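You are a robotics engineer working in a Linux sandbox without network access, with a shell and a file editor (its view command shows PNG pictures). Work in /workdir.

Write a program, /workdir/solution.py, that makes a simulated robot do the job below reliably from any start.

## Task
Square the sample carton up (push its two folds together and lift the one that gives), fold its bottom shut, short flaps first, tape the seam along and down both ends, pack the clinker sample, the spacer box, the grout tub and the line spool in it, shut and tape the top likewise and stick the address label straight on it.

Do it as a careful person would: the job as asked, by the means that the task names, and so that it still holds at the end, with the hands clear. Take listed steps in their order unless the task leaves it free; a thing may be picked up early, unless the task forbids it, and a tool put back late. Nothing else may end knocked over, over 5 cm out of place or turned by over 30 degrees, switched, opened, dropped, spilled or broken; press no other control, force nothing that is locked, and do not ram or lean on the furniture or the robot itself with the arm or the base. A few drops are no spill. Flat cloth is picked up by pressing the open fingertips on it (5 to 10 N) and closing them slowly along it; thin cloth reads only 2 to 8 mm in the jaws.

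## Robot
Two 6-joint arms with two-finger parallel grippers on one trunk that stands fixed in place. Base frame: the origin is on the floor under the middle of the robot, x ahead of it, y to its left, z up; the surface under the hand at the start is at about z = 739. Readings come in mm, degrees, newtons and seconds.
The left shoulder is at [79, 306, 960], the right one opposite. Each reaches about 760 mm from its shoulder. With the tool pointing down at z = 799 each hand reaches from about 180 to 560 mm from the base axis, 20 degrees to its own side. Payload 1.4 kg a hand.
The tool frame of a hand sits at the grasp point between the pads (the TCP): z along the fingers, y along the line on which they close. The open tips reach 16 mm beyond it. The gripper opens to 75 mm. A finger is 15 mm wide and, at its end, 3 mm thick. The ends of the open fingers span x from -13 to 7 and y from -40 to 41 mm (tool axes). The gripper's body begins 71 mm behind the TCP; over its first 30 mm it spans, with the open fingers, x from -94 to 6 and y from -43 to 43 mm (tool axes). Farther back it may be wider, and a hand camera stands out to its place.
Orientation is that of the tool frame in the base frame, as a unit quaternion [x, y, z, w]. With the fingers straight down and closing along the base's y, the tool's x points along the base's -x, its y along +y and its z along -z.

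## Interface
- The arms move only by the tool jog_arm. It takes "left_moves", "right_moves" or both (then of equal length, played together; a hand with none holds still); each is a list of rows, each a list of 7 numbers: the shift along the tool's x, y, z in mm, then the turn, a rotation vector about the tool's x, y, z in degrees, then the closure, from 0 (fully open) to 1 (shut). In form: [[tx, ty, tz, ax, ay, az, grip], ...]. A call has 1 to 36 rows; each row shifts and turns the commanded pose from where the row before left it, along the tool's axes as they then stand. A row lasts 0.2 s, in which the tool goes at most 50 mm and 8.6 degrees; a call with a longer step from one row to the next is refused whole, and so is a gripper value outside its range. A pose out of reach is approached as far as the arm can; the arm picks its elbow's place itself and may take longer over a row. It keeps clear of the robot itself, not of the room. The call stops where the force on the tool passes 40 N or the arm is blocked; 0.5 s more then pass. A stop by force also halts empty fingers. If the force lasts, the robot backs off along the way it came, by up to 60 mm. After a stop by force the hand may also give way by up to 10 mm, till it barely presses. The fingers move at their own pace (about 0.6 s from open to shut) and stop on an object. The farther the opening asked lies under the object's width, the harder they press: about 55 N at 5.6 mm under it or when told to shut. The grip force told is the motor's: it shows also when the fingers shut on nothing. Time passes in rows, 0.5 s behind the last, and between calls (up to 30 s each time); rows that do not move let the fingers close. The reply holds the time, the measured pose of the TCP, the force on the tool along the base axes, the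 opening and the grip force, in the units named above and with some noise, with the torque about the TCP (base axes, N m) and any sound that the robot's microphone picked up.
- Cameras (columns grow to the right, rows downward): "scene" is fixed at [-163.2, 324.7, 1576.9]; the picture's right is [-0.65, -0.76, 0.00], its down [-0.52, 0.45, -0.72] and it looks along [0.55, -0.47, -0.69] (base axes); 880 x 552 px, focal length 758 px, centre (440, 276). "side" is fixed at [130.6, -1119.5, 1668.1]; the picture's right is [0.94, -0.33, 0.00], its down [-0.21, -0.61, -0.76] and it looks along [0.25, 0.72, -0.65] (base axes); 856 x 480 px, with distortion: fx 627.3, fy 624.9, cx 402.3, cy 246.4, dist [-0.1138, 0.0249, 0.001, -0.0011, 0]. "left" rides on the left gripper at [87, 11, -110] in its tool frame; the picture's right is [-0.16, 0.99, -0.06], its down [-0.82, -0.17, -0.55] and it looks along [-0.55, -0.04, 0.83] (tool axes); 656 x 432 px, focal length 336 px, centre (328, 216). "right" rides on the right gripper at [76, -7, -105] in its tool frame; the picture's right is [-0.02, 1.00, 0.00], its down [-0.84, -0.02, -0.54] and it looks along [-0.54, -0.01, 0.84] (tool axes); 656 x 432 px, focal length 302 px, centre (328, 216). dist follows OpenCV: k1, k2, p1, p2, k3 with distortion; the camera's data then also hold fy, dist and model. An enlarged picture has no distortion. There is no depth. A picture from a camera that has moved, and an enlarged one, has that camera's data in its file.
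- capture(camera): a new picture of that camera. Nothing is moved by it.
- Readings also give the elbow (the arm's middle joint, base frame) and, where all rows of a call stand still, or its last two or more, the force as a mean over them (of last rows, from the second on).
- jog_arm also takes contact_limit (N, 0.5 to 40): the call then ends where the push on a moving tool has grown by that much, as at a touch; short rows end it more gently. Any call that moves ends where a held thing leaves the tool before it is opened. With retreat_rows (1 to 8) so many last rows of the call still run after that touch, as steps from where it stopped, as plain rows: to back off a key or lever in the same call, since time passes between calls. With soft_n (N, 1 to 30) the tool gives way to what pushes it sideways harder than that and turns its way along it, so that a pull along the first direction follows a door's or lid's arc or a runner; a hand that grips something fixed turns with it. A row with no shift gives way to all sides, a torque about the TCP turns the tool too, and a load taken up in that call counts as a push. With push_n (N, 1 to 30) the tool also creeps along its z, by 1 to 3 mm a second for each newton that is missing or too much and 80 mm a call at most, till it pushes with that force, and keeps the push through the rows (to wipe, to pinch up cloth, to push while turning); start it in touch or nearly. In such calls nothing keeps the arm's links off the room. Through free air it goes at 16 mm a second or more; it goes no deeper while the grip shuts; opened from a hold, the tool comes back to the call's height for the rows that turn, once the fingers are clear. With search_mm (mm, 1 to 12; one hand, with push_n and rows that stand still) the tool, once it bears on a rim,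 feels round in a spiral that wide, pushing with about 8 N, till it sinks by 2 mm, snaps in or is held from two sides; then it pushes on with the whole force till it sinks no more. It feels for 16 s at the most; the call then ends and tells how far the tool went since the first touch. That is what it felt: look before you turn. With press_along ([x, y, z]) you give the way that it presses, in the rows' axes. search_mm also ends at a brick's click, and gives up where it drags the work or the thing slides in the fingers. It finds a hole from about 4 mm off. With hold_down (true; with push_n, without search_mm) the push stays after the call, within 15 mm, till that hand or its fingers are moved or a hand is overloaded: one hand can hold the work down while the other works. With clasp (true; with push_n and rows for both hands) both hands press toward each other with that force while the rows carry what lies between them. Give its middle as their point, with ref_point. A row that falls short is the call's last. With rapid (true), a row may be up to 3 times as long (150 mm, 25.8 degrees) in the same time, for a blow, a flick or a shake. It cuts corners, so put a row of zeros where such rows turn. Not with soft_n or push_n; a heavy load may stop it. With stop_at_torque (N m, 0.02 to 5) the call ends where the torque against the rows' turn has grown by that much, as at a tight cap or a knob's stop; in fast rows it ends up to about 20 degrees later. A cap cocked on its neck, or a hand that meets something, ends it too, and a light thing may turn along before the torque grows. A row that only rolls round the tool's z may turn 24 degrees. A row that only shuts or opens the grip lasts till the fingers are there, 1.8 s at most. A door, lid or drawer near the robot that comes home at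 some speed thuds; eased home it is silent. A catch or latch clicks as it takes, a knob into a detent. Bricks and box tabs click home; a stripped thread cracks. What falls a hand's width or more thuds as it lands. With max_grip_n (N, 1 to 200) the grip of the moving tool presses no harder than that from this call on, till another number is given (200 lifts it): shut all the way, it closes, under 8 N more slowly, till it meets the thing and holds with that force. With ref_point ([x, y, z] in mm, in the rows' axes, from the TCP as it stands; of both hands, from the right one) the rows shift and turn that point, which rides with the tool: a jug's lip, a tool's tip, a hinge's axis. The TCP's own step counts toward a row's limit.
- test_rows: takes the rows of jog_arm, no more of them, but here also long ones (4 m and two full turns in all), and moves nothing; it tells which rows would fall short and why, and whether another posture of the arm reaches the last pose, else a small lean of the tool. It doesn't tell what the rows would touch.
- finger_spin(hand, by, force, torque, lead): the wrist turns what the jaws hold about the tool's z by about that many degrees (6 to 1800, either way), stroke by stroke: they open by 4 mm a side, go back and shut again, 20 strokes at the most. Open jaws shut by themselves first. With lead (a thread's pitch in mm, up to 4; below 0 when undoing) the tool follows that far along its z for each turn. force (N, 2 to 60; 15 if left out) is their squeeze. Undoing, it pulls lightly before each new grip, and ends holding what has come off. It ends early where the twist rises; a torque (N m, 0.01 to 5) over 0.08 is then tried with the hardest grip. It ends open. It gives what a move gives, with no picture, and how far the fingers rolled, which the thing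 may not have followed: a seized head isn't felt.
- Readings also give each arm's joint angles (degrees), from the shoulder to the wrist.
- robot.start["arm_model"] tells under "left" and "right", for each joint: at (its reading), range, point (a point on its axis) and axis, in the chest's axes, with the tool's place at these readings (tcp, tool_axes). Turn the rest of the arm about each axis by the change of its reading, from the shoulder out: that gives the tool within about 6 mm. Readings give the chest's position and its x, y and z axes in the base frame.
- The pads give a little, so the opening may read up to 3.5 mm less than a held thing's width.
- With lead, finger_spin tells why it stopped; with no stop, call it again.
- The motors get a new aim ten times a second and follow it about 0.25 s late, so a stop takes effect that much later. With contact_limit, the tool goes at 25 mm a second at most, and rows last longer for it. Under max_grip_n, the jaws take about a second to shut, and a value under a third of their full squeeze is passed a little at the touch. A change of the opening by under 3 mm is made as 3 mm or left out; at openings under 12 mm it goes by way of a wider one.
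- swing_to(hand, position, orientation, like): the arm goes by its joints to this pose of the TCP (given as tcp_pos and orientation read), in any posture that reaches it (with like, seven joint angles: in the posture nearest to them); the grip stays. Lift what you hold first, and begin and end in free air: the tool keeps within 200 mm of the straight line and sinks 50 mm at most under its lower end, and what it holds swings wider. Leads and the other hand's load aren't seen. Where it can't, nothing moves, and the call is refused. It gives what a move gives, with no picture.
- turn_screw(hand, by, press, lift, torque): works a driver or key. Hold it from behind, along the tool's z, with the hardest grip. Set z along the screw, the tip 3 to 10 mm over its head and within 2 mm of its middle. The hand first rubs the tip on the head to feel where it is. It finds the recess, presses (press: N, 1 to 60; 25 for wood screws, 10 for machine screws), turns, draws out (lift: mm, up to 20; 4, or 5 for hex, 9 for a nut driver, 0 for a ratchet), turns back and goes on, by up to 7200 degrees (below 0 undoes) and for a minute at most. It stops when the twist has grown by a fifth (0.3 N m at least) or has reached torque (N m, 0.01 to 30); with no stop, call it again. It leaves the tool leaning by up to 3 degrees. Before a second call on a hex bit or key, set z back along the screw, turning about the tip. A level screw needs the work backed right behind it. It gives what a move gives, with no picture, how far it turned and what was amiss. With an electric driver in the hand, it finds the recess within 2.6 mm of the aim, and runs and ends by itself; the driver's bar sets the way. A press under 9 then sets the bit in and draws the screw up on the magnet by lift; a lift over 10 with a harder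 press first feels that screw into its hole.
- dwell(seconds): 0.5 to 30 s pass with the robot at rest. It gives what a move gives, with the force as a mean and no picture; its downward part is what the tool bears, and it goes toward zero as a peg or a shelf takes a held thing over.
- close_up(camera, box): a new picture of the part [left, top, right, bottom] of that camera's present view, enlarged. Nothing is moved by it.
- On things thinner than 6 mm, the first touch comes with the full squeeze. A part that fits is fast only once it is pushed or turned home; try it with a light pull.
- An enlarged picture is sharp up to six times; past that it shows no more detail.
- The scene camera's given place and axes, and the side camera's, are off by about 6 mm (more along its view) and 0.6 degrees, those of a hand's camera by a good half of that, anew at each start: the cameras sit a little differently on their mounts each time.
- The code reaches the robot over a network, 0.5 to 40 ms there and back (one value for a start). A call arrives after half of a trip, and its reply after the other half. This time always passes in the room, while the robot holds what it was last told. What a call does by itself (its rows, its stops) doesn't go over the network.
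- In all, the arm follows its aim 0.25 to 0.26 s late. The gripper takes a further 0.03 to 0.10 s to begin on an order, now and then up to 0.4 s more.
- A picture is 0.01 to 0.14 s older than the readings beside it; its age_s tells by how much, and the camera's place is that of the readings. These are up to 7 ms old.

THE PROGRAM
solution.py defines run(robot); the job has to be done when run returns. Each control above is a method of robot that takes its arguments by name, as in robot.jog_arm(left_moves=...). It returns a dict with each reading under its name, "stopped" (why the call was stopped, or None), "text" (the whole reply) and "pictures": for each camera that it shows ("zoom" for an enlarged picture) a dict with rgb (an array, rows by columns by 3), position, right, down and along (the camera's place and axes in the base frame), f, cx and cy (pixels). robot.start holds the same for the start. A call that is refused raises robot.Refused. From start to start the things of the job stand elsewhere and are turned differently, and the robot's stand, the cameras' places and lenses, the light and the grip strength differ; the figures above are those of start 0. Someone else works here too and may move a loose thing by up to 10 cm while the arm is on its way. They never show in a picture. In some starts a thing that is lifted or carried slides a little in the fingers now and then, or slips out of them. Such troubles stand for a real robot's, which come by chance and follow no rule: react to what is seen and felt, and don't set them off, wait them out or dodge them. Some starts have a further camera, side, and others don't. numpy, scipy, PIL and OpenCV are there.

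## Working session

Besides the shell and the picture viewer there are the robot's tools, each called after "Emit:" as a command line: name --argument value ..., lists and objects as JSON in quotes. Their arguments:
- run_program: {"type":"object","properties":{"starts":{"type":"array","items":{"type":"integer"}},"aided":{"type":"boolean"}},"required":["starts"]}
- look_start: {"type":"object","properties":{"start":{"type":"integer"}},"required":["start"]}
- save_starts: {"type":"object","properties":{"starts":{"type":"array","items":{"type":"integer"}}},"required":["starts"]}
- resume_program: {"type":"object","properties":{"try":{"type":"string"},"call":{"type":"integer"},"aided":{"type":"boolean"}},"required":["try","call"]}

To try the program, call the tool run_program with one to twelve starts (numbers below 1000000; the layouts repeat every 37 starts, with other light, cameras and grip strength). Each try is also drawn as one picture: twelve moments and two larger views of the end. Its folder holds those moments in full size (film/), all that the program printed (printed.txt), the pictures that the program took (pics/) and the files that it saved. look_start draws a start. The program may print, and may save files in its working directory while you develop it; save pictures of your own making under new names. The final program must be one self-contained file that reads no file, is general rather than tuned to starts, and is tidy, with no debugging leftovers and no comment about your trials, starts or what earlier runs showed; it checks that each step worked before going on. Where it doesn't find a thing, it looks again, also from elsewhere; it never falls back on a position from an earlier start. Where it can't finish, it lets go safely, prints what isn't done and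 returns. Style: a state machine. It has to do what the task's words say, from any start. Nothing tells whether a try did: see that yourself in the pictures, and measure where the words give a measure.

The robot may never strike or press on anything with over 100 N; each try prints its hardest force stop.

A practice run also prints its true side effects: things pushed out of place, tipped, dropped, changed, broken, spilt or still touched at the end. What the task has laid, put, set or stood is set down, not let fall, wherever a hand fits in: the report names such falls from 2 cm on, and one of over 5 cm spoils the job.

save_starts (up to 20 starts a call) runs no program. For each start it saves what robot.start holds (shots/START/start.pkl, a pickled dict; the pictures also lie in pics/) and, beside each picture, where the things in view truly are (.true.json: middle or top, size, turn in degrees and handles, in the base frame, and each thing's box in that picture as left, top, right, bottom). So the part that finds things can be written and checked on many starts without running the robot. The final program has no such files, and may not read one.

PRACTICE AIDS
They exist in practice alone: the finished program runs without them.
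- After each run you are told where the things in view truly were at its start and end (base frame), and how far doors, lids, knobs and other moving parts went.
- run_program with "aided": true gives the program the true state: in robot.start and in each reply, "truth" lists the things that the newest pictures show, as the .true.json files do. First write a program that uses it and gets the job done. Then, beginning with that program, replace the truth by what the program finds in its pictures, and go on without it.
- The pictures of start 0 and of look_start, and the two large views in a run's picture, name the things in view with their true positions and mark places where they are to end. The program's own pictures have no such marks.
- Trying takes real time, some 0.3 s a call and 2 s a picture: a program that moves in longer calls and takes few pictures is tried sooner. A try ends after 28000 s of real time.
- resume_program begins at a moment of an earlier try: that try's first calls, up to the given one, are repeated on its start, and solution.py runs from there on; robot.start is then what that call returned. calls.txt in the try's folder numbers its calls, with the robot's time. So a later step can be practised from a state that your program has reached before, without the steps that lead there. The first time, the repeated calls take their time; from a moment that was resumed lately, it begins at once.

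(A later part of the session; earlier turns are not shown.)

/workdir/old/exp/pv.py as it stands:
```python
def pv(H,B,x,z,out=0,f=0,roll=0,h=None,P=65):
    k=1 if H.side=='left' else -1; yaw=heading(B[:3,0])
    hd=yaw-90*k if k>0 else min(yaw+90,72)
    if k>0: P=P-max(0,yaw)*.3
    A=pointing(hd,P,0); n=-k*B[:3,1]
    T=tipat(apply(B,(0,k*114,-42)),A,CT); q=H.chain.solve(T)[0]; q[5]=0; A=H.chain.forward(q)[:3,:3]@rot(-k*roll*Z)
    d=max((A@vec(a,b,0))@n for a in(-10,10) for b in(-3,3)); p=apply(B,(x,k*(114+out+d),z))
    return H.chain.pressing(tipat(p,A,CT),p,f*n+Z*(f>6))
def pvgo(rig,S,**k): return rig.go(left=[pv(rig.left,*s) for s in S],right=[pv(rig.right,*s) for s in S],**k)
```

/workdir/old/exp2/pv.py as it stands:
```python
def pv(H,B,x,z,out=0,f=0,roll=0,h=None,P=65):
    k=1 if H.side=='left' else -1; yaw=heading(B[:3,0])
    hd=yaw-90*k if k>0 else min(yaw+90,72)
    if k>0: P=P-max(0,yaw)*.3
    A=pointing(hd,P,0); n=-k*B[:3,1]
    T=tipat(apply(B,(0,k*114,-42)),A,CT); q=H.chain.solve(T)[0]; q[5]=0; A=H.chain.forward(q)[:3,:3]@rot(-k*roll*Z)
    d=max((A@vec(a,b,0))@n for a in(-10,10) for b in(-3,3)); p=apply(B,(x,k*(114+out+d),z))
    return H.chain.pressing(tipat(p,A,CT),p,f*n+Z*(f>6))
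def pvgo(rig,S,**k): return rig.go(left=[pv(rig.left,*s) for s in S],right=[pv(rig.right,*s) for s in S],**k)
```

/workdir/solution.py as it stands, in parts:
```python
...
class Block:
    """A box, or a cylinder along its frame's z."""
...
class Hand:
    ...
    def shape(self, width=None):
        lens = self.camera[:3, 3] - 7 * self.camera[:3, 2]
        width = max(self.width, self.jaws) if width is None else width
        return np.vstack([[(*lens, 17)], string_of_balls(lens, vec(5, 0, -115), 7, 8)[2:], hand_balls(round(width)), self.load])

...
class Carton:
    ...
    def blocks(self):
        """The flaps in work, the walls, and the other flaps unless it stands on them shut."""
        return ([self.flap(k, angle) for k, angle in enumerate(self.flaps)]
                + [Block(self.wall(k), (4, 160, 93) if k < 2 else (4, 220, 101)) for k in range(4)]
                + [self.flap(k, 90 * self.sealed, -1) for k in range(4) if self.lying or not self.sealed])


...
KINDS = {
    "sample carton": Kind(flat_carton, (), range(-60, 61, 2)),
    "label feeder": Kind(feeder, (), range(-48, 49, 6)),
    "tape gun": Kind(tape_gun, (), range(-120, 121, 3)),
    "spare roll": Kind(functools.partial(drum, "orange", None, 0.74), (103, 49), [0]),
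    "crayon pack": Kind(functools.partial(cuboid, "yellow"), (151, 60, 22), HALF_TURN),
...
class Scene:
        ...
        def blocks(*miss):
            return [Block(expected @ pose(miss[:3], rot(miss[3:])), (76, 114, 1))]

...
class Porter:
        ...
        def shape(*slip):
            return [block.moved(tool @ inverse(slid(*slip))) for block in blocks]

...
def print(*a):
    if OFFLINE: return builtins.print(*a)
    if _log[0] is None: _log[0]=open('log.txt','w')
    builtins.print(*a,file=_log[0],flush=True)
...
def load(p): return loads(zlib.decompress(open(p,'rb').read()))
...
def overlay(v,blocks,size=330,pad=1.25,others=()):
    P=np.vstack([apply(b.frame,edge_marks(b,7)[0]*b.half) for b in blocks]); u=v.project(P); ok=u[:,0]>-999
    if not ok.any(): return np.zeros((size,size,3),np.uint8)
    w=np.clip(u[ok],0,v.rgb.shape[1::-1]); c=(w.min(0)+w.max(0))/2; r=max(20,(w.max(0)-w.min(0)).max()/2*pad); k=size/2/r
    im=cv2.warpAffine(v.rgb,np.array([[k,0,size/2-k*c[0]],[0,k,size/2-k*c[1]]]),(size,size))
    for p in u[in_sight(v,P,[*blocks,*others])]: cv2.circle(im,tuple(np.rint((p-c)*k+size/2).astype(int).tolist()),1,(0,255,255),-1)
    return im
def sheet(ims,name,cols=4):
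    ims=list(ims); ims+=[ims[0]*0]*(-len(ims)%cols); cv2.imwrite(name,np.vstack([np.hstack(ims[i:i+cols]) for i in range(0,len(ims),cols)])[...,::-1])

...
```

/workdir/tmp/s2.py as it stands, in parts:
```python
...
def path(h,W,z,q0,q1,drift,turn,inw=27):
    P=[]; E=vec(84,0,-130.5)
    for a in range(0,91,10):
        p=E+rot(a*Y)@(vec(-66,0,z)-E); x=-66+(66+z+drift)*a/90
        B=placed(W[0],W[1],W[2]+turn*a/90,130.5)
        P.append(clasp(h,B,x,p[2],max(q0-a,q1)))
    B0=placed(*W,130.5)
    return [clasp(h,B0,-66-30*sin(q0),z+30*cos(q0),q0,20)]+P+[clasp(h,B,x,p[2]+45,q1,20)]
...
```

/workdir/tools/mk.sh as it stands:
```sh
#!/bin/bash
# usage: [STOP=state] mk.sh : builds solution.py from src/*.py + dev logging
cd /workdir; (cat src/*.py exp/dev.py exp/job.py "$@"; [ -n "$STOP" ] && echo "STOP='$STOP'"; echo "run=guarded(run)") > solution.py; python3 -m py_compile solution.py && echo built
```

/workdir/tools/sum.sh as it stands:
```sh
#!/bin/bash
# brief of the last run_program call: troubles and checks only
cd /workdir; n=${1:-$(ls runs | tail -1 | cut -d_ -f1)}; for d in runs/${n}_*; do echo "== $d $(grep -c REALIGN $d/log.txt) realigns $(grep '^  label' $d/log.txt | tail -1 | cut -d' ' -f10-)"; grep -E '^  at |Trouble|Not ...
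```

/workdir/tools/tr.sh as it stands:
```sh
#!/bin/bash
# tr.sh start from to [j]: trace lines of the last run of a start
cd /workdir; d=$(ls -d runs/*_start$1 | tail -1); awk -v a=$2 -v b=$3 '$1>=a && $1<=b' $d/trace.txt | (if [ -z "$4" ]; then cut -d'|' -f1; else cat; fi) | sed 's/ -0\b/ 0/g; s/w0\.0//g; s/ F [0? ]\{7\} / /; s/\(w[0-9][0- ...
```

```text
truly, parts that move: sample carton left bottom flap turns from 90 (shut) to 0 (open) degrees: 0 at the start, -0.3 to 125.7 on the way, 89.7 at the end; sample carton front bottom flap turns from 90 (shut) to 0 (open) degrees: 0 at the start, -20.8 to 90.3 on the way, 90 at the end; sample carton left wall turns from 90 (shut) to 0 (open) degrees: 2 at the start, 2 to 135 on the way, 91.3 at the end; sample carton back bottom flap turns from 90 (shut) to 0 (open) degrees: 0 at the start, -21 to 90.3 on the way, 90 at the end; sample carton right bottom flap turns from 90 (shut) to 0 (open) degrees: -0 at the start, -0.3 to 126.4 on the way, 89.7 at the end; sample carton back wall turns from 90 (shut) to 0 (open) degrees: 178 at the start, 45 to 178 on the way, 88.7 at the end; sample carton left top flap turns from 90 (shut) to 0 (open) degrees: 0 at the start, -2.6 to 120.9 on the way, 89.9 at the end; sample carton front top flap turns from 90 (shut) to 0 (open) degrees: 0 at the start, -20.5 to 90.3 on the way, 90.2 at the end

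start 238: the program ran to its end; ended at 1822 s after 1565 calls; force stops 0; side effects: none; picture: runs/096_start238/film.png
truly, at the start (base frame, mm): clinker sample middle [396.0, 39.0, 745.0], turned -131.0 degrees; sample carton inside top [469.0, -201.0, 816.0], turned -92.0 degrees; spacer box middle [334.0, -189.0, 751.0], turned -124.0 degrees; grout tub middle [298.0, -37.0, 752.0], turned -176.0 degrees; line spool middle [591.0, 129.0, 750.0], turned 29.0 degrees; address label middle [576.0, 26.0, 808.0], turned -90.0 degrees; sample carton front bottom flap middle [422.0, -199.0, 735.0], turned to 0.0 degrees (shut 90.0, open 0.0); sample carton left bottom flap middle [427.0, -169.0, 741.0], turned to 0.0 degrees (shut 90.0, open 0.0); sample carton back bottom flap middle [415.0, -359.0, 744.0], turned to 0.0 degrees (shut 90.0, open 0.0); sample carton right bottom flap middle [418.0, -389.0, 737.0], turned to -0.0 degrees (shut 90.0, open 0.0); crayon pack middle [509.0, 228.0, 744.0], turned 18.0 degrees; sample carton left wall middle [514.0, -173.0, 741.0], turned to 2.0 degrees (shut 90.0, open 0.0); sample carton back wall middle [506.0, -363.0, 744.0], turned to 178.0 degrees (shut 90.0, open 0.0); sample carton right wall middle [505.0, -393.0, 737.0], turned to 2.0 degrees (shut 90.0, open 0.0); sample carton left top flap middle [602.0, -176.0, 741.0], turned to 0.0 degrees (shut 90.0, open 0.0); sample carton front top flap middle [604.0, -207.0, 735.0], turned to 0.0 degrees (shut 90.0, open 0.0)
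truly, at the end (base frame, mm): sample carton middle [533.0, -183.0, 785.0], turned -57.0 degrees; clinker sample middle [433.0, -225.0, 752.0], turned -56.0 degrees; sample carton inside top [464.0, -227.0, 741.0], turned -57.0 degrees; spacer box middle [502.0, -212.0, 756.0], turned -56.0 degrees; grout tub middle [498.0, -297.0, 760.0], turned 171.0 degrees; address label middle [430.0, -247.0, 838.0], turned -148.0 degrees; sample carton back wall middle [398.0, -275.0, 785.0], turned to 91.8 degrees (shut 90.0, open 0.0); sample carton back top flap middle [432.0, -253.0, 836.0], turned to 90.2 degrees (shut 90.0, open 0.0); crayon pack middle [509.0, 228.0, 744.0], turned 18.0 degrees; red tape gun middle [502.0, -566.0, 762.0], turned 21.0 degrees; sample carton right top flap middle [503.0, -289.0, 832.0], turned to 89.9 degrees (shut 90.0, open 0.0); sample carton back bottom flap middle [432.0, -253.0, 735.0], turned to 90.0 degrees (shut 90.0, open 0.0); sample carton right wall middle [526.0, -323.0, 785.0], turned to 88.2 degrees (shut 90.0, open 0.0); sample carton left top flap middle [428.0, -168.0, 832.0], turned to 89.9 degrees (shut 90.0, open 0.0); sample carton right bottom flap middle [503.0, -289.0, 738.0], turned to 89.7 degrees (shut 90.0, open 0.0); sample carton front top flap middle [499.0, -204.0, 836.0], turned to 90.2 degrees (shut 90.0, open 0.0)
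truly, parts that move: sample carton front bottom flap turns from 90 (shut) to 0 (open) degrees: 0 at the start, -21.6 to 90.3 on the way, 90 at the end; sample carton left bottom flap turns from 90 (shut) to 0 (open) degrees: 0 at the start, -0.4 to 127.3 on the way, 89.7 at the end; sample carton back bottom flap turns from 90 (shut) to 0 (open) degrees: 0 at the start, -21.1 to 90.3 on the way, 90 at the end; sample carton right bottom flap turns from 90 (shut) to 0 (open) degrees: -0 at the start, -0.2 to 125.5 on the way, 89.7 at the end; sample carton left wall turns from 90 (shut) to 0 (open) degrees: 2 at the start, 2 to 135 on the way, 88.2 at the end; sample carton back wall turns from 90 (shut) to 0 (open) degrees: 178 at the start, 45 to 178 on the way, 91.8 at the end; sample carton right wall turns from 90 (shut) to 0 (open) degrees: 2 at the start, 2 to 135 on the way, 88.2 at the end; sample carton left top flap turns from 90 (shut) to 0 (open) degrees: 0 at the start, -2.4 to 122.9 on the way, 89.9 at the end

start 239: the program ran to its end; ended at 1828 s after 1598 calls; force stops 0; side effects: none; picture: runs/096_start239/film.png
truly, at the start (base frame, mm): sample carton middle [501.0, -99.0, 740.0], turned -116.0 degrees; clinker sample middle [404.0, 122.0, 751.0], turned -129.0 degrees; sample carton inside top [461.0, -80.0, 821.0], turned -116.0 degrees; spacer box middle [510.0, 90.0, 755.0], turned -7.0 degrees; grout tub middle [699.0, -13.0, 758.0], turned 57.0 degrees; line spool middle [474.0, 265.0, 755.0], turned -139.0 degrees; address label middle [645.0, 124.0, 813.0], turned -103.0 degrees; sample carton back bottom flap middle [348.0, -203.0, 749.0], turned to 0.0 degrees (shut 90.0, open 0.0); sample carton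 front bottom flap middle [419.0, -59.0, 740.0], turned to 0.0 degrees (shut 90.0, open 0.0); sample carton left bottom flap middle [435.0, -34.0, 746.0], turned to 0.0 degrees (shut 90.0, open 0.0); sample carton right bottom flap middle [339.0, -232.0, 742.0], turned to -0.0 degrees (shut 90.0, open 0.0); sample carton back wall middle [430.0, -243.0, 749.0], turned to 178.0 degrees (shut 90.0, open 0.0); sample carton left wall middle [514.0, -72.0, 746.0], turned to 2.0 degrees (shut 90.0, open 0.0); sample carton right wall middle [417.0, -270.0, 742.0], turned to 2.0 degrees (shut 90.0, open 0.0); sample carton back top flap middle [512.0, -283.0, 749.0], turned to 0.0 degrees (shut 90.0, open 0.0); sample carton front top flap middle [583.0, -140.0, 740.0], turned to 0.0 degrees (shut 90.0, open 0.0)
truly, at the end (base frame, mm): sample carton middle [553.0, -162.0, 790.0], turned -55.0 degrees; clinker sample middle [449.0, -200.0, 758.0], turned 121.0 degrees; sample carton inside top [486.0, -209.0, 746.0], turned -55.0 degrees; spacer box middle [518.0, -186.0, 762.0], turned -54.0 degrees; grout tub middle [513.0, -271.0, 765.0], turned 33.0 degrees; line spool middle [471.0, -120.0, 763.0], turned 15.0 degrees; address label middle [451.0, -227.0, 843.0], turned -146.0 degrees; red tape gun middle [479.0, -511.0, 767.0], turned 51.0 degrees; sample carton back wall middle [415.0, -250.0, 790.0], turned to 87.8 degrees (shut 90.0, open 0.0); sample carton back top flap middle [449.0, -227.0, 841.0], turned to 90.2 degrees (shut 90.0, open 0.0); crayon pack middle [614.0, 329.0, 748.0], turned -30.0 degrees; sample carton right top flap middle [526.0, -264.0, 837.0], turned to 89.9 degrees (shut 90.0, open 0.0); spare tape roll middle [505.0, -706.0, 761.0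], turned -94.0 degrees; sample carton back bottom flap middle [449.0, -227.0, 740.0], turned to 90.0 degrees (shut 90.0, open 0.0); sample carton right wall middle [548.0, -298.0, 790.0], turned to 92.2 degrees (shut 90.0, open 0.0); sample carton left top flap middle [442.0, -149.0, 837.0], turned to 89.9 degrees (shut 90.0, open 0.0)
truly, parts that move: sample carton back bottom flap turns from 90 (shut) to 0 (open) degrees: 0 at the start, -20.6 to 90.3 on the way, 90 at the end; sample carton front bottom flap turns from 90 (shut) to 0 (open) degrees: 0 at the start, -21.5 to 90.3 on the way, 90 at the end; sample carton left bottom flap turns from 90 (shut) to 0 (open) degrees: 0 at the start, 0 to 128.4 on the way, 89.7 at the end; sample carton right bottom flap turns from 90 (shut) to 0 (open) degrees: -0 at the start, -0 to 123.5 on the way, 89.7 at the end; sample carton back wall turns from 90 (shut) to 0 (open) degrees: 178 at the start, 45 to 178 on the way, 87.8 at the end; sample carton left wall turns from 90 (shut) to 0 (open) degrees: 2 at the start, 2 to 135 on the way, 92.2 at the end; sample carton right wall turns from 90 (shut) to 0 (open) degrees: 2 at the start, 2 to 135 on the way, 92.2 at the end; sample carton back top flap turns from 90 (shut) to 0 (open) degrees: 0 at the start, -21.4 to 90.3 on the way, 90.2 at the end

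start 240: the program ran to its end; ended at 1704 s after 1465 calls; force stops 0; side effects: none; picture: runs/096_start240/film.png
truly, at the start (base frame, mm): clinker sample middle [281.0, 183.0, 757.0], turned -94.0 degrees; sample carton inside top [469.0, -137.0, 828.0], turned -119.0 degrees; spacer box middle [416.0, 210.0, 763.0], turned -167.0 degrees; grout tub middle [409.0, 50.0, 764.0], turned -106.0 degrees; line spool middle [314.0, 18.0, 764.0], turned 92.0 degrees; address label middle [523.0, 51.0, 820.0], turned -85.0 degrees; sample carton back bottom flap middle [351.0, -254.0, 756.0], turned to 0.0 degrees (shut 90.0, open 0.0); sample carton right bottom flap middle [340.0, -282.0, 749.0], turned to -0.0 degrees (shut 90.0, open 0.0); sample carton front bottom flap middle [429.0, -114.0, 747.0], turned to 0.0 degrees (shut 90.0, open 0.0); sample carton left bottom flap middle [447.0, -90.0, 753.0], turned to 0.0 degrees (shut 90.0, open 0.0); label feeder middle [549.0, 53.0, 782.0], turned -85.0 degrees; sample carton back wall middle [431.0, -298.0, 756.0], turned to 178.0 degrees (shut 90.0, open 0.0); sample carton right wall middle [416.0, -325.0, 749.0], turned to 2.0 degrees (shut 90.0, open 0.0); crayon pack middle [455.0, 303.0, 755.0], turned 11.0 degrees; sample carton left wall middle [523.0, -132.0, 753.0], turned to 2.0 degrees (shut 90.0, open 0.0); sample carton back top flap middle [511.0, -342.0, 756.0], turned to 0.0 degrees (shut 90.0, open 0.0)
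truly, at the end (base frame, mm): 
truly, parts that move: sample carton back bottom flap turns from 90 (shut) to 0 (open) degrees: 0 at the start, -21.2 to 90.3 on the way, 90 at the end; sample carton right bottom flap turns from 90 (shut) to 0 (open) degrees: -0 at the start, -0 to 125.4 on the way, 89.7 at the end; sample carton front bottom flap turns from 90 (shut) to 0 (open) degrees: 0 at the start, -21.1 to 90.3 on the way, 90 at the end; sample carton left bottom flap turns from 90 (shut) to 0 (open) degrees: 0 at the start, 0 to 126.7 on the way, 89.7 at the end; sample carton back wall turns from 90 (shut) to 0 (open) degrees: 178 at the start, 45 to 178 on the way, 88.4 at the end; sample carton right wall turns from 90 (shut) to 0 (open) degrees: 2 at the start, 2 to 135 on the way, 91.6 at the end; sample carton left wall turns from 90 (shut) to 0 (open) degrees: 2 at the start, 2 to 135 on the way, 91.6 at the end; sample carton back top flap turns from 90 (shut) to 0 (open) degrees: 0 at the start, -21.4 to 90.3 on the way, 90.2 at the end

start 241: the program ran to its end; ended at 1636 s after 1426 calls; force stops 0; side effects: none; picture: runs/096_start241/film.png
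truly, at the start (base frame, mm): sample carton middle [495.0, -127.0, 747.0], turned -131.0 degrees; clinker sample middle [354.0, 172.0, 757.0], turned 97.0 degrees; sample carton inside top [461.0, -97.0, 829.0], turned -131.0 degrees; spacer box middle [463.0, 95.0, 762.0], turned 120.0 degrees; grout tub middle [446.0, 203.0, 763.0], turned -121.0 degrees; line spool middle [362.0, 317.0, 763.0], turned -81.0 degrees; address label middle [588.0, 95.0, 820.0], turned -81.0 degrees; sample carton back bottom flap middle [321.0, -187.0, 756.0], turned to 0.0 degrees (shut 90.0, open 0.0); sample carton right bottom flap middle [304.0, -212.0, 750.0], turned to -0.0 degrees (shut 90.0, open 0.0); sample carton back wall middle [390.0, -247.0, 756.0], turned to 178.0 degrees (shut 90.0, open 0.0); sample carton front bottom flap middle [426.0, -67.0, 747.0], turned to 0.0 degrees (shut 90.0, open 0.0); sample carton right wall middle [370.0, -270.0, 750.0], turned to 2.0 degrees (shut 90.0, open 0.0); sample carton left bottom flap middle [449.0, -46.0, 754.0], turned to 0.0 degrees (shut 90.0, open 0.0); sample carton left wall middle [515.0, -104.0, 754.0], turned to 2.0 degrees (shut 90.0, open 0.0); sample carton back top flap middle [458.0, -307.0, 756.0], turned to 0.0 degrees (shut 90.0, open 0.0); sample carton right top flap middle [436.0, -327.0, 750.0], turned to -0.0 degrees (shut 90.0, open 0.0)
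truly, at the end (base frame, mm): sample carton middle [553.0, -175.0, 798.0], turned -55.0 degrees; clinker sample middle [446.0, -219.0, 764.0], turned 123.0 degrees; sample carton inside top [485.0, -221.0, 753.0], turned -55.0 degrees; spacer box middle [516.0, -203.0, 769.0], turned 124.0 degrees; grout tub middle [514.0, -287.0, 770.0], turned 128.0 degrees; line spool middle [479.0, -138.0, 770.0], turned -44.0 degrees; address label middle [453.0, -240.0, 850.0], turned -145.0 degrees; red tape gun middle [441.0, -475.0, 774.0], turned 34.0 degrees; sample carton back wall middle [417.0, -266.0, 797.0], turned to 89.2 degrees (shut 90.0, open 0.0); sample carton back top flap middle [450.0, -243.0, 848.0], turned to 90.2 degrees (shut 90.0, open 0.0); crayon pack middle [557.0, 325.0, 756.0], turned -23.0 degrees; spare tape roll middle [442.0, -704.0, 770.0], turned -95.0 degrees; sample carton right top flap middle [526.0, -279.0, 844.0], turned to 89.9 degrees (shut 90.0, open 0.0); sample carton back bottom flap middle [450.0, -243.0, 747.0], turned to 90.0 degrees (shut 90.0, open 0.0); sample carton right wall middle [548.0, -313.0, 798.0], turned to 90.8 degrees (shut 90.0, open 0.0); sample carton left top flap middle [444.0, -162.0, 844.0], turned to 89.9 degrees (shut 90.0, open 0.0)
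truly, parts that move: sample carton back bottom flap turns from 90 (shut) to 0 (open) degrees: 0 at the start, -20.9 to 90.3 on the way, 90 at the end; sample carton right bottom flap turns from 90 (shut) to 0 (open) degrees: -0 at the start, -0 to 125.9 on the way, 89.7 at the end; sample carton back wall turns from 90 (shut) to 0 (open) degrees: 178 at the start, 45 to 178 on the way, 89.2 at the end; sample carton front bottom flap turns from 90 (shut) to 0 (open) degrees: 0 at the start, -21.6 to 90.3 on the way, 90 at the end; sample carton right wall turns from 90 (shut) to 0 (open) degrees: 2 at the start, 2 to 135 on the way, 90.8 at the end; sample carton left bottom flap turns from 90 (shut) to 0 (open) degrees: 0 at the start, 0 to 127.8 on the way, 89.7 at the end; sample carton left wall turns from 90 (shut) to 0 (open) degrees: 2 at the start, 2 to 135 on the way, 90.8 at the end; sample carton back top flap turns from 90 (shut) to 0 (open) degrees: 0 at the start, -21.1 to 90.3 on the way, 90.2 at the end

start 242: the program ran to its end; ended at 327 s after 362 calls; force stops 0; side effects: none; picture: runs/096_start242/film.png
truly, at the start (base frame, mm): sample carton middle [494.0, -340.0, 737.0], turned -84.0 degrees; clinker sample middle [533.0, -98.0, 748.0], turned 117.0 degrees; sample carton inside top [450.0, -345.0, 819.0], turned -84.0 degrees; spacer box middle [458.0, 55.0, 753.0], turned 26.0 degrees; grout tub middle [445.0, -95.0, 756.0], turned -5.0 degrees; line spool middle [564.0, 17.0, 753.0], turned -73.0 degrees; address label middle [683.0, -12.0, 811.0], turned -97.0 degrees; sample carton left bottom flap middle [404.0, -319.0, 744.0], turned to 0.0 degrees (shut 90.0, open 0.0); sample carton front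 bottom flap middle [403.0, -349.0, 737.0], turned to 0.0 degrees (shut 90.0, open 0.0); sample carton left wall middle [491.0, -310.0, 744.0], turned to 2.0 degrees (shut 90.0, open 0.0); sample carton back bottom flap middle [419.0, -508.0, 747.0], turned to 0.0 degrees (shut 90.0, open 0.0); sample carton left top flap middle [578.0, -301.0, 744.0], turned to 0.0 degrees (shut 90.0, open 0.0); sample carton front top flap middle [585.0, -331.0, 737.0], turned to 0.0 degrees (shut 90.0, open 0.0); sample carton back wall middle [510.0, -499.0, 747.0], turned to 178.0 degrees (shut 90.0, open 0.0)
truly, at the end (base frame, mm): sample carton middle [494.0, -340.0, 737.0], turned -84.0 degrees; clinker sample middle [533.0, -98.0, 748.0], turned 117.0 degrees; sample carton inside top [450.0, -345.0, 819.0], turned -84.0 degrees; spacer box middle [458.0, 55.0, 753.0], turned 26.0 degrees; grout tub middle [438.0, 140.0, 756.0], turned -20.0 degrees; line spool middle [564.0, 17.0, 753.0], turned -73.0 degrees; address label middle [683.0, -12.0, 811.0], turned -97.0 degrees; sample carton back bottom flap middle [419.0, -508.0, 747.0], turned to 0.0 degrees (shut 90.0, open 0.0); sample carton right bottom flap middle [426.0, -538.0, 740.0], turned to -0.0 degrees (shut 90.0, open 0.0); sample carton front bottom flap middle [403.0, -349.0, 737.0], turned to 0.0 degrees (shut 90.0, open 0.0); sample carton left bottom flap middle [404.0, -319.0, 744.0], turned to 0.0 degrees (shut 90.0, open 0.0); sample carton back wall middle [510.0, -499.0, 747.0], turned to 178.0 degrees (shut 90.0, open 0.0); sample carton left wall middle [491.0, -310.0, 744.0], turned to 2.0 degrees (shut 90.0, open 0.0); red tape gun middle [529.0, -674.0, 765.0], turned -6.0 degrees; sample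 carton back top flap middle [601.0, -490.0, 747.0], turned to 0.0 degrees (shut 90.0, open 0.0); sample carton right top flap middle [600.0, -521.0, 740.0], turned to -0.0 degrees (shut 90.0, open 0.0)
truly, parts that move: sample carton left bottom flap turns from 90 (shut) to 0 (open) degrees: 0 at the start, 0 to 0 on the way, 0 at the end; sample carton front bottom flap turns from 90 (shut) to 0 (open) degrees: 0 at the start, 0 to 0 on the way, 0 at the end; sample carton left wall turns from 90 (shut) to 0 (open) degrees: 2 at the start, 2 to 2 on the way, 2 at the end; sample carton back bottom flap turns from 90 (shut) to 0 (open) degrees: 0 at the start, 0 to 0 on the way, 0 at the end; sample carton left top flap turns from 90 (shut) to 0 (open) degrees: 0 at the start, 0 to 0 on the way, 0 at the end; sample carton front top flap turns from 90 (shut) to 0 (open) degrees: 0 at the start, 0 to 0 on the way, 0 at the end; sample carton back wall turns from 90 (shut) to 0 (open) degrees: 178 at the start, 178 to 178 on the way, 178 at the end; sample carton back top flap turns from 90 (shut) to 0 (open) degrees: 0 at the start, 0 to 0 on the way, 0 at the end

start 243: the program ran to its end; ended at 1739 s after 1528 calls; force stops 0; side effects: none; picture: runs/096_start243/film.png
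truly, at the start (base frame, mm): sample carton middle [504.0, -102.0, 741.0], turned -88.0 degrees; clinker sample middle [322.0, 335.0, 753.0], turned -74.0 degrees; sample carton inside top [459.0, -103.0, 823.0], turned -88.0 degrees; spacer box middle [455.0, 112.0, 756.0], turned -89.0 degrees; grout tub middle [340.0, 93.0, 759.0], turned -80.0 degrees; line spool middle [462.0, 225.0, 759.0], turned -47.0 degrees; address label middle [566.0, 176.0, 815.0], turned -109.0 degrees; sample carton left bottom flap middle [416.0, -74.0, 748.0], turned to 0.0 degrees (shut 90.0, open 0.0); sample carton front bottom flap middle [413.0, -105.0, 741.0], turned to 0.0 degrees (shut 90.0, open 0.0); sample carton left wall middle [503.0, -72.0, 748.0], turned to 2.0 degrees (shut 90.0, open 0.0); sample carton back bottom flap middle [417.0, -264.0, 751.0], turned to 0.0 degrees (shut 90.0, open 0.0); crayon pack middle [487.0, 364.0, 750.0], turned 39.0 degrees; label feeder middle [591.0, 168.0, 777.0], turned -109.0 degrees; sample carton right bottom flap middle [422.0, -294.0, 744.0], turned to -0.0 degrees (shut 90.0, open 0.0); sample carton back wall middle [509.0, -262.0, 751.0], turned to 178.0 degrees (shut 90.0, open 0.0); sample carton left top flap middle [590.0, -69.0, 748.0], turned to 0.0 degrees (shut 90.0, open 0.0)
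truly, at the end (base frame, mm): sample carton middle [554.0, -157.0, 792.0], turned -55.0 degrees; clinker sample middle [452.0, -195.0, 759.0], turned -57.0 degrees; sample carton inside top [487.0, -204.0, 747.0], turned -55.0 degrees; spacer box middle [526.0, -188.0, 763.0], turned 127.0 degrees; grout tub middle [518.0, -270.0, 766.0], turned -105.0 degrees; line spool middle [483.0, -119.0, 766.0], turned 1.0 degrees; address label middle [450.0, -224.0, 845.0], turned -146.0 degrees; crayon pack middle [487.0, 364.0, 750.0], turned 39.0 degrees; sample carton back wall middle [416.0, -245.0, 792.0], turned to 87.8 degrees (shut 90.0, open 0.0); red tape gun middle [520.0, -518.0, 769.0], turned 37.0 degrees; sample carton back top flap middle [450.0, -222.0, 843.0], turned to 90.2 degrees (shut 90.0, open 0.0); sample carton right top flap middle [527.0, -258.0, 839.0], turned to 89.9 degrees (shut 90.0, open 0.0); sample carton back bottom flap middle [450.0, -222.0, 741.0], turned to 90.0 degrees (shut 90.0, open 0.0); sample carton right wall middle [549.0, -293.0, 792.0], turned to 92.2 degrees (shut 90.0, open 0.0); sample carton left top flap middle [443.0, -144.0, 839.0], turned to 89.9 degrees (shut 90.0, open 0.0); label feeder middle [591.0, 168.0, 777.0], turned -109.0 degrees
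truly, parts that move: sample carton left bottom flap turns from 90 (shut) to 0 (open) degrees: 0 at the start, 0 to 127.6 on the way, 89.7 at the end; sample carton front bottom flap turns from 90 (shut) to 0 (open) degrees: 0 at the start, -21.2 to 90.3 on the way, 90 at the end; sample carton left wall turns from 90 (shut) to 0 (open) degrees: 2 at the start, 2 to 135 on the way, 92.2 at the end; sample carton back bottom flap turns from 90 (shut) to 0 (open) degrees: 0 at the start, -20.8 to 90.3 on the way, 90 at the end; sample carton right bottom flap turns from 90 (shut) to 0 (open) degrees: -0 at the start, -0.4 to 125.6 on the way, 89.7 at the end; sample carton back wall turns from 90 (shut) to 0 (open) degrees: 178 at the start, 45 to 178 on the way, 87.8 at the end; sample carton left top flap turns from 90 (shut) to 0 (open) degrees: 0 at the start, -2 to 124.2 on the way, 89.9 at the end; sample carton right wall turns from 90 (shut) to 0 (open) degrees: 2 at the start, 2 to 135 on the way, 92.2 at the end
```

```bash
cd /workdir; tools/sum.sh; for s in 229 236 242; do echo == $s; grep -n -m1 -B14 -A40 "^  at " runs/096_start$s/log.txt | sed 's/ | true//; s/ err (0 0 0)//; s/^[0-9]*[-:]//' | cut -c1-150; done
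```

```text
== runs/096_start224 6 realigns q0.52 true None
1   at pack>park! pack the spacer box: there is no room to set the spacer box aside
== runs/096_start229 7 realigns 
1   at check_tape! shut and tape the bottom: the tape does not lie along the seam and down both ends
6   at realign>clasp>choose>choose! shut and tape the bottom: there is no room to shift the carton
1 Not done: shut and tape the bottom; pack the grout tub; pack the line spool; pack the clinker sample; pack the spacer box; shut an
== runs/096_start233 3 realigns q0.43 true None
== runs/096_start234 4 realigns q0.42 true None
== runs/096_start236 4 realigns 
1   at pack>bring>take! pack the spacer box: the right hand did not get the spacer box
6   at pack>bring>approach>locate! pack the spacer box: the spacer box is not to be seen
1 Not done: pack the spacer box; shut and tape the top; stick the label on; put the tape gun back
== runs/096_start237 2 realigns q0.39 true None
== runs/096_start238 3 realigns q0.64 true None
1   at pack>bring>take>jog! pack the line spool: stopped in row 6 (right hand): the held thing left the tool; the commanded pose is now the measured one
== runs/096_start239 5 realigns q0.41 true None
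== runs/096_start240 3 realigns q0.50 true None
== runs/096_start241 3 realigns q0.44 true None
== runs/096_start242 0 realigns 
7   at clear>park! square the carton up: there is no room to set the clinker sample aside
1 Not done: square the carton up; shut and tape the bottom; pack the grout tub; pack the line spool; pack the clinker sample; pack t
== runs/096_start243 5 realigns q0.39 true None
== 229
469 READY_GUN
469 FOLD_SHORT
469 FOLD_LONG
518 HOLD_SHUT
  522 track (447 -250 29) W89 (90 90 90 90) q0.40 
  543 track (448 -248 29) W89 (90 90 90 90) q0.43 
543 TAPE
  549 find tape gun (537 -558 30) q0.69
  564 track (448 -249 29) W89 (90 90 90 90) q0.41 
  slip tape gun (-1 1 1 0 0 0) q0.58 true centre 
  slip tape gun (0 -1 0 0 0 0) q0.57 true centre 
639 CHECK_TAPE
  659 track (480 -249 43) W89 (90 90 90 90) q0.43 
  tape 9960000000000 9999999999110 (True, False, True)
  at check_tape
Trouble in trying to shut and tape the bottom: the tape does not lie along the seam and down both ends
659 RECOVER
  675 track (481 -249 43) W89 (90 90 91 91) q0.45 
675 REALIGN
  at realign>clasp>choose>choose
Trouble in trying to shut and tape the bottom: there is no room to shift the carton
675 RECOVER
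  691 track (481 -248 43) W88 (90 91 85 85) q0.45 
691 REALIGN
  at realign>clasp>choose>choose
Trouble in trying to shut and tape the bottom: there is no room to shift the carton
691 RECOVER
  707 track (482 -248 43) W89 (91 91 85 91) q0.47 
707 REALIGN
  at realign>clasp>choose>choose
Trouble in trying to shut and tape the bottom: there is no room to shift the carton
707 RECOVER
  723 track (481 -249 43) W89 (90 91 85 91) q0.45 
723 REALIGN
  at realign>clasp>choose>choose
Trouble in trying to shut and tape the bottom: there is no room to shift the carton
723 RECOVER
  739 track (481 -249 43) W89 (92 91 85 85) q0.46 
739 REALIGN
  at realign>clasp>choose>choose
Trouble in trying to shut and tape the bottom: there is no room to shift the carton
739 RECOVER
  755 track (481 -250 43) W89 (91 90 85 91) q0.45 
755 REALIGN
  at realign>clasp>choose>choose
Trouble in trying to shut and tape the bottom: there is no room to shift the carton
755 RECOVER
  771 track (481 -249 43) W89 (91 91 85 91) q0.45 
Not done: shut and tape the bottom; pack the grout tub; pack the line spool; pack the clinker sample; pack the spacer box; shut and tape the top; stic
== 236
  823 track (467 -224 33) W93 (3 -3 -8 -7) q0.44 
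823 PACK
  836 find grout tub (476 26 0) q0.48
  869 track (468 -226 33) W93 (3 -3 -8 -7) q0.44 
869 PACK
  878 find line spool (502 161 0) q0.49
  905 track (469 -222 32) W93 (3 -3 -8 -7) q0.45 
905 PACK
  916 find clinker sample (330 21 0) q0.62
  949 track (462 -223 34) W93 (3 -3 -8 -7) q0.45 
949 PACK
  958 find spacer box (407 112 57) q0.49
  984 find spacer box (345 20 -1) q0.57
  998 find spacer box (345 20 -1) q0.58
  at pack>bring>take
Trouble in trying to pack the spacer box: the right hand did not get the spacer box
1016 RECOVER
  1034 track (462 -222 34) W93 (2 -3 -8 -8) q0.44 
1034 PACK
  1043 find spacer box (345 20 -1) q0.34
  1049 find spacer box (345 20 -1) q0.30
  1055 find spacer box (345 20 -1) q0.27
  1061 find spacer box (345 20 -1) q0.31
  at pack>bring>approach>locate
Trouble in trying to pack the spacer box: the spacer box is not to be seen
1061 RECOVER
  1077 track (461 -222 34) W93 (0 -3 -7 -8) q0.44 
1077 REALIGN
  1105 track (468 -223 34) W93 (0 -2 -7 -8) q0.45 
1105 PACK
  1116 find spacer box (345 20 -1) q0.34
  1122 find spacer box (345 20 -1) q0.29
  1128 find spacer box (345 20 -1) q0.29
  1134 find spacer box (345 20 -1) q0.24
  at pack>bring>approach>locate
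Trouble in trying to pack the spacer box: the spacer box is not to be seen
1134 RECOVER
  1150 track (467 -223 33) W93 (0 -3 -7 -8) q0.43 
1150 PACK
  1159 find spacer box (345 20 -1) q0.21
  1165 find spacer box (345 20 -1) q0.30
  1171 find spacer box (345 20 -1) q0.30
  1177 find spacer box (345 20 -1) q0.24
  at pack>bring>approach>locate
Trouble in trying to pack the spacer box: the spacer box is not to be seen
1177 RECOVER
  1193 track (467 -224 34) W93 (-2 -3 -7 -8) q0.44 
1193 PACK
  1204 find spacer box (345 20 -1) q0.33
  1210 find spacer box (345 20 -1) q0.27
  1216 find spacer box (345 20 -1) q0.28
  1222 find spacer box (345 20 -1) q0.32
  at pack>bring>approach>locate
Trouble in trying to pack the spacer box: the spacer box is not to be seen
1222 RECOVER
== 242
1 SURVEY
140 CLEAR
  151 find grout tub (441 -93 0) q0.48
  175 find grout tub (433 142 0) q0.46
178 CLEAR
  at clear>park
Trouble in trying to square the carton up: there is no room to set the clinker sample aside
178 RECOVER
  194 track (488 -338 5) W2 (1 2 -2 0) q0.56 
  203 find sample carton (488 -338 6) q0.54
203 CLEAR
  at clear>park
Trouble in trying to square the carton up: there is no room to set the clinker sample aside
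203 RECOVER
  219 track (489 -338 6) W2 (1 1 -2 1) q0.55 
  228 find sample carton (487 -338 6) q0.54
228 CLEAR
  at clear>park
Trouble in trying to square the carton up: there is no room to set the clinker sample aside
228 RECOVER
  244 track (488 -338 5) W2 (1 0 -2 1) q0.56 
  253 find sample carton (488 -338 6) q0.55
253 CLEAR
  at clear>park
Trouble in trying to square the carton up: there is no room to set the clinker sample aside
253 RECOVER
  269 track (488 -338 5) W2 (1 0 -2 1) q0.55 
  278 find sample carton (487 -337 6) q0.54
278 CLEAR
  at clear>park
Trouble in trying to square the carton up: there is no room to set the clinker sample aside
278 RECOVER
  294 track (488 -338 5) W2 (2 1 -1 1) q0.58 
  303 find sample carton (488 -338 6) q0.56
303 CLEAR
  at clear>park
Trouble in trying to square the carton up: there is no room to set the clinker sample aside
303 RECOVER
  319 track (488 -338 6) W2 (1 0 -1 0) q0.56 
  328 find sample carton (488 -338 6) q0.54
328 CLEAR
  at clear>park
Trouble in trying to square the carton up: there is no room to set the clinker sample aside
328 RECOVER
  344 track (488 -338 5) W2 (1 0 -2 0) q0.56 
  353 find sample carton (488 -338 6) q0.55
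```

```bash
cd /workdir && tools/tr.sh 229 565 640 | cut -c1-120 | sed 's/<genexpr><//'; echo; tools/tr.sh 236 985 1018 | cut -c1-120| sed 's/<genexpr><//'
```

```text
577 tape R(21 -261 151)e(1 -1 -1)f(-2 3 -5)w21   
579 tape R(22 -245 155)e(1 3 3)f(1 -7 -4)w21  r 
581 tape R(18 -119 259)e(0 1 -2)f(0 -1 -1)w21  rr 
583 tape R(18 -52 257)e(-1 -2 -3)f(0 -1 2)w21  rr 
585 leave L(-2 125 108)e(0 0 0)f(0 -1 1)w48   
587 travel L(76 92 92)e(0 0 1)f(-2 3 -1)   
590 reach L(74 92 68)e(-1 1 0)f(2 -2 0)   
592 tape L(76 92 61)e(0 0 0)f(0 -1 0)   
594 tape L(75 92 55)e(0 1 -5)f(1 -2 5)   
596 tape L(77 93 52)e(1 1 -8)f(1 -2 11)   
598 tape L(76 93 51)e(0 2 -9)f(1 -3 16)   
600 tape R(16 187 221)e(-1 1 0)f(0 0 2)w21  rrrrr 
602 tape R(16 249 192)e(-1 -1 0)f(-2 -3 -1)w21  rr 
604 tape_end R(16 278 188)e(0 3 -4)f(1 -1 -4)w21   
606 tape_end R(12 256 129)e(-4 -15 -3)f(-1 3 -3)w21  r 
608 tape_end R(11 253 121)e(-5 -17 -10)f(0 2 -4)w21   
610 tape_end R(12 232 132)e(-5 -16 -12)f(1 1 -4)w21   
612 tape_end R(10 215 138)e(-6 -15 -15)f(0 1 -4)w21  snap 
614 tape R(19 -90 313)e(0 1 4)f(-1 1 -7)w21   
616 leave L(76 92 87)e(0 0 -3)f(-1 -1 -1)   
618 travel L(149 658 63)e(0 -1 0)f(1 0 -1)   
625 travel R(-154 -343 -48)e(0 0 2)f(0 4 -5)w21   
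628 put R(-155 -344 -96)e(0 -1 4)f(-2 4 -4)w21   
630 settle R(-155 -343 -101)e(0 0 -1)f(-1 1 -4)w21   
632 put R(-149 -348 -112)e(6 -5 8)f(-1 1 -2)w21   
634 put R(-148 -349 -115)e(6 -6 4)f(0 -4 1)w21   
636 grip R(-156 -344 -124)e(-1 -1 -4)f(0 0 1)w32   
638 put R(-158 -343 -53)e(-3 0 -3)f(0 1 0)w32   
640 travel R(-130 -185 52)e(0 1 -1)f(1 -2 1)w32   

985 travel L(187 628 141)e(1 0 1)f(1 -2 0)w58   
988 travel L(187 628 140)e(1 1 1)f(1 0 0)w58   
991 travel R(107 186 179)e(-1 0 0)f(-1 -1 0)w74   
993 travel R(41 266 27)e(-1 0 1)f(1 0 1)w74   
999 take R(40 266 2)e(-1 1 1)f(3 1 0)w65   
1001 settle R(40 264 -2)e(-1 -1 -2)f(4 2 0)w65   
1003 settle R(41 265 -1)e(-1 0 -2)f(-1 -1 -1)w65   
1005 take R(41 265 -24)e(-1 0 21)f(1 -1 9)w65   
1007 settle R(40 266 -25)e(-1 1 20)f(2 0 12)w65   
1009 settle R(41 266 -25)e(-1 1 20)f(0 -1 15)w65   
1011 grip R(41 265 -55)e(0 0 -10)f(0 -2 14)   
1013 grip R(53 278 -53)e(11 12 -8)f(1 2 4)w65   
1015 take R(41 267 25)e(0 2 0)f(-4 0 -2)w65   
1017 back_off R(40 268 25)e(-1 1 0)f(0 1 -1)w65   
```

```bash
cd /workdir && ls runs/096_start236/ | tr '\n' ' '; ls runs/096_start236/pics | awk -F_ '$1>=980 && $1<=1045' | tr '\n' ' '; ls runs/096_start229 | tr '\n' ' '; cat tools/pv.py
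```

```text
calls.txt f22.pkl f23.pkl f24.pkl f25.pkl f28.pkl f29.pkl f30.pkl f31.pkl f33.pkl f34.pkl f35.pkl f36.pkl f38.pkl f39.pkl f40.pkl f41.pkl f43.pkl f44.pkl f45.pkl f46.pkl f48.pkl f49.pkl f50.pkl f51.pkl film film.png log.txt p01.pkl p01_track.png p02.pkl p02_track.png p03.pkl p03_track.png p04.pkl p04_track.png p05.pkl p05_track.png p06.pkl p06_track.png p07.pkl p07_track.png p08.pkl p08_track.png p09.pkl p09_track.png p10.pkl p10_track.png p11_slip.png p12_slip.png p13.pkl p13_track.png p14.pkl p14_track.png p15.pkl p15_track.png p16.pkl p16_track.png p17.pkl p17_track.png p18.pkl p18_track.png p19.pkl p19_track.png p20.pkl p20_track.png p21.pkl p21_track.png p26.pkl p26_track.png p27.pkl p27_track.png p32.pkl p32_track.png p37.pkl p37_track.png p42.pkl p42_track.png p47.pkl p47_track.png p52.pkl p52_track.png pics printed.txt solution.py trace.txt 1000_zoom.json 1000_zoom.png 1001_zoom.json 1001_zoom.png 1008_left.json 1008_left.png 1009_zoom.json 1009_zoom.png 1010_zoom.json 1010_zoom.png 1035_left.json 1035_left.png 1036_zoom.json 1036_zoom.png 1037_zoom.json 1037_zoom.png 998_left.json 998_left.png 999_right.json 999_right.png calls.txt film film.png log.txt p01.pkl p01_track.png p02.pkl p02_track.png p03.pkl p03_track.png p04.pkl p04_track.png p05.pkl p05_track.png p06.pkl p06_track.png p07.pkl p07_track.png p08.pkl p08_track.png p09.pkl p09_track.png p10_slip.png p11_slip.png p12.pkl p12_track.png p13.pkl p13_track.png p14.pkl p14_track.png p15.pkl p15_track.png p16.pkl p16_track.png p17.pkl p17_track.png p18.pkl p18_track.png p19.pkl p19_track.png pics printed.txt solution.py trace.txt # pv.py START [index=-1] [size]: views of a saved track without overlay -> tmp/m.jpg
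import sys,glob; sys.path[:0]=['/workdir']
from solution import *
r=sorted(glob.glob('runs/*_start'+sys.argv[1]) if '_' not in sys.argv[1] else ['runs/'+sys.argv[1]])[-1]; d=load(sorted(glob.glob(r+'/p*.pkl'))[int((sys.argv+[-1])[2])]); s=int((sys.argv+[400]*2)[3])
sheet([overlay(v,d['carton'].blocks(),s,1.05,[Block(v.frame,(9,9,9))]) for v in d['views'] if len(sys.argv)<5 or v.camera in sys.argv[4:]],'tmp/m.jpg',len(sys.argv[4:]) or len(d['views']))
```

```bash
cd /workdir && sed -n '990,1000p' runs/096_start236/calls.txt | cut -c1-160; python3 - <<'EOF'
import sys; sys.path[:0]=['/workdir']
from solution import *
d=load('runs/096_start236/f22.pkl'); B=KINDS['spacer box'].shape(*d['places']['spacer box']); print(d['places']['spacer box'])
a=[overlay(v,B,400,3.0) for v in d['views']]
d=load('runs/096_start229/p12.pkl')
b=[overlay(v,d['carton'].blocks(),400,1.05,[Block(v.frame,(9,9,9))]) for v in d['views']]
sheet(a[:3]+b[:3],'tmp/m.jpg',3)
EOF
```

```text
990 1145.2 s test_rows
991 1153.0 s jog_arm
992 1153.0 s test_rows
993 1155.5 s jog_arm
994 1156.2 s swing_to
995 1156.2 s capture
996 1156.2 s close_up
997 1156.3 s close_up
998 1156.3 s test_rows
999 1157.7 s jog_arm
1000 1157.7 s test_rows
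[345.4  19.8  -0.8  79.3  47.3  32.6]
```

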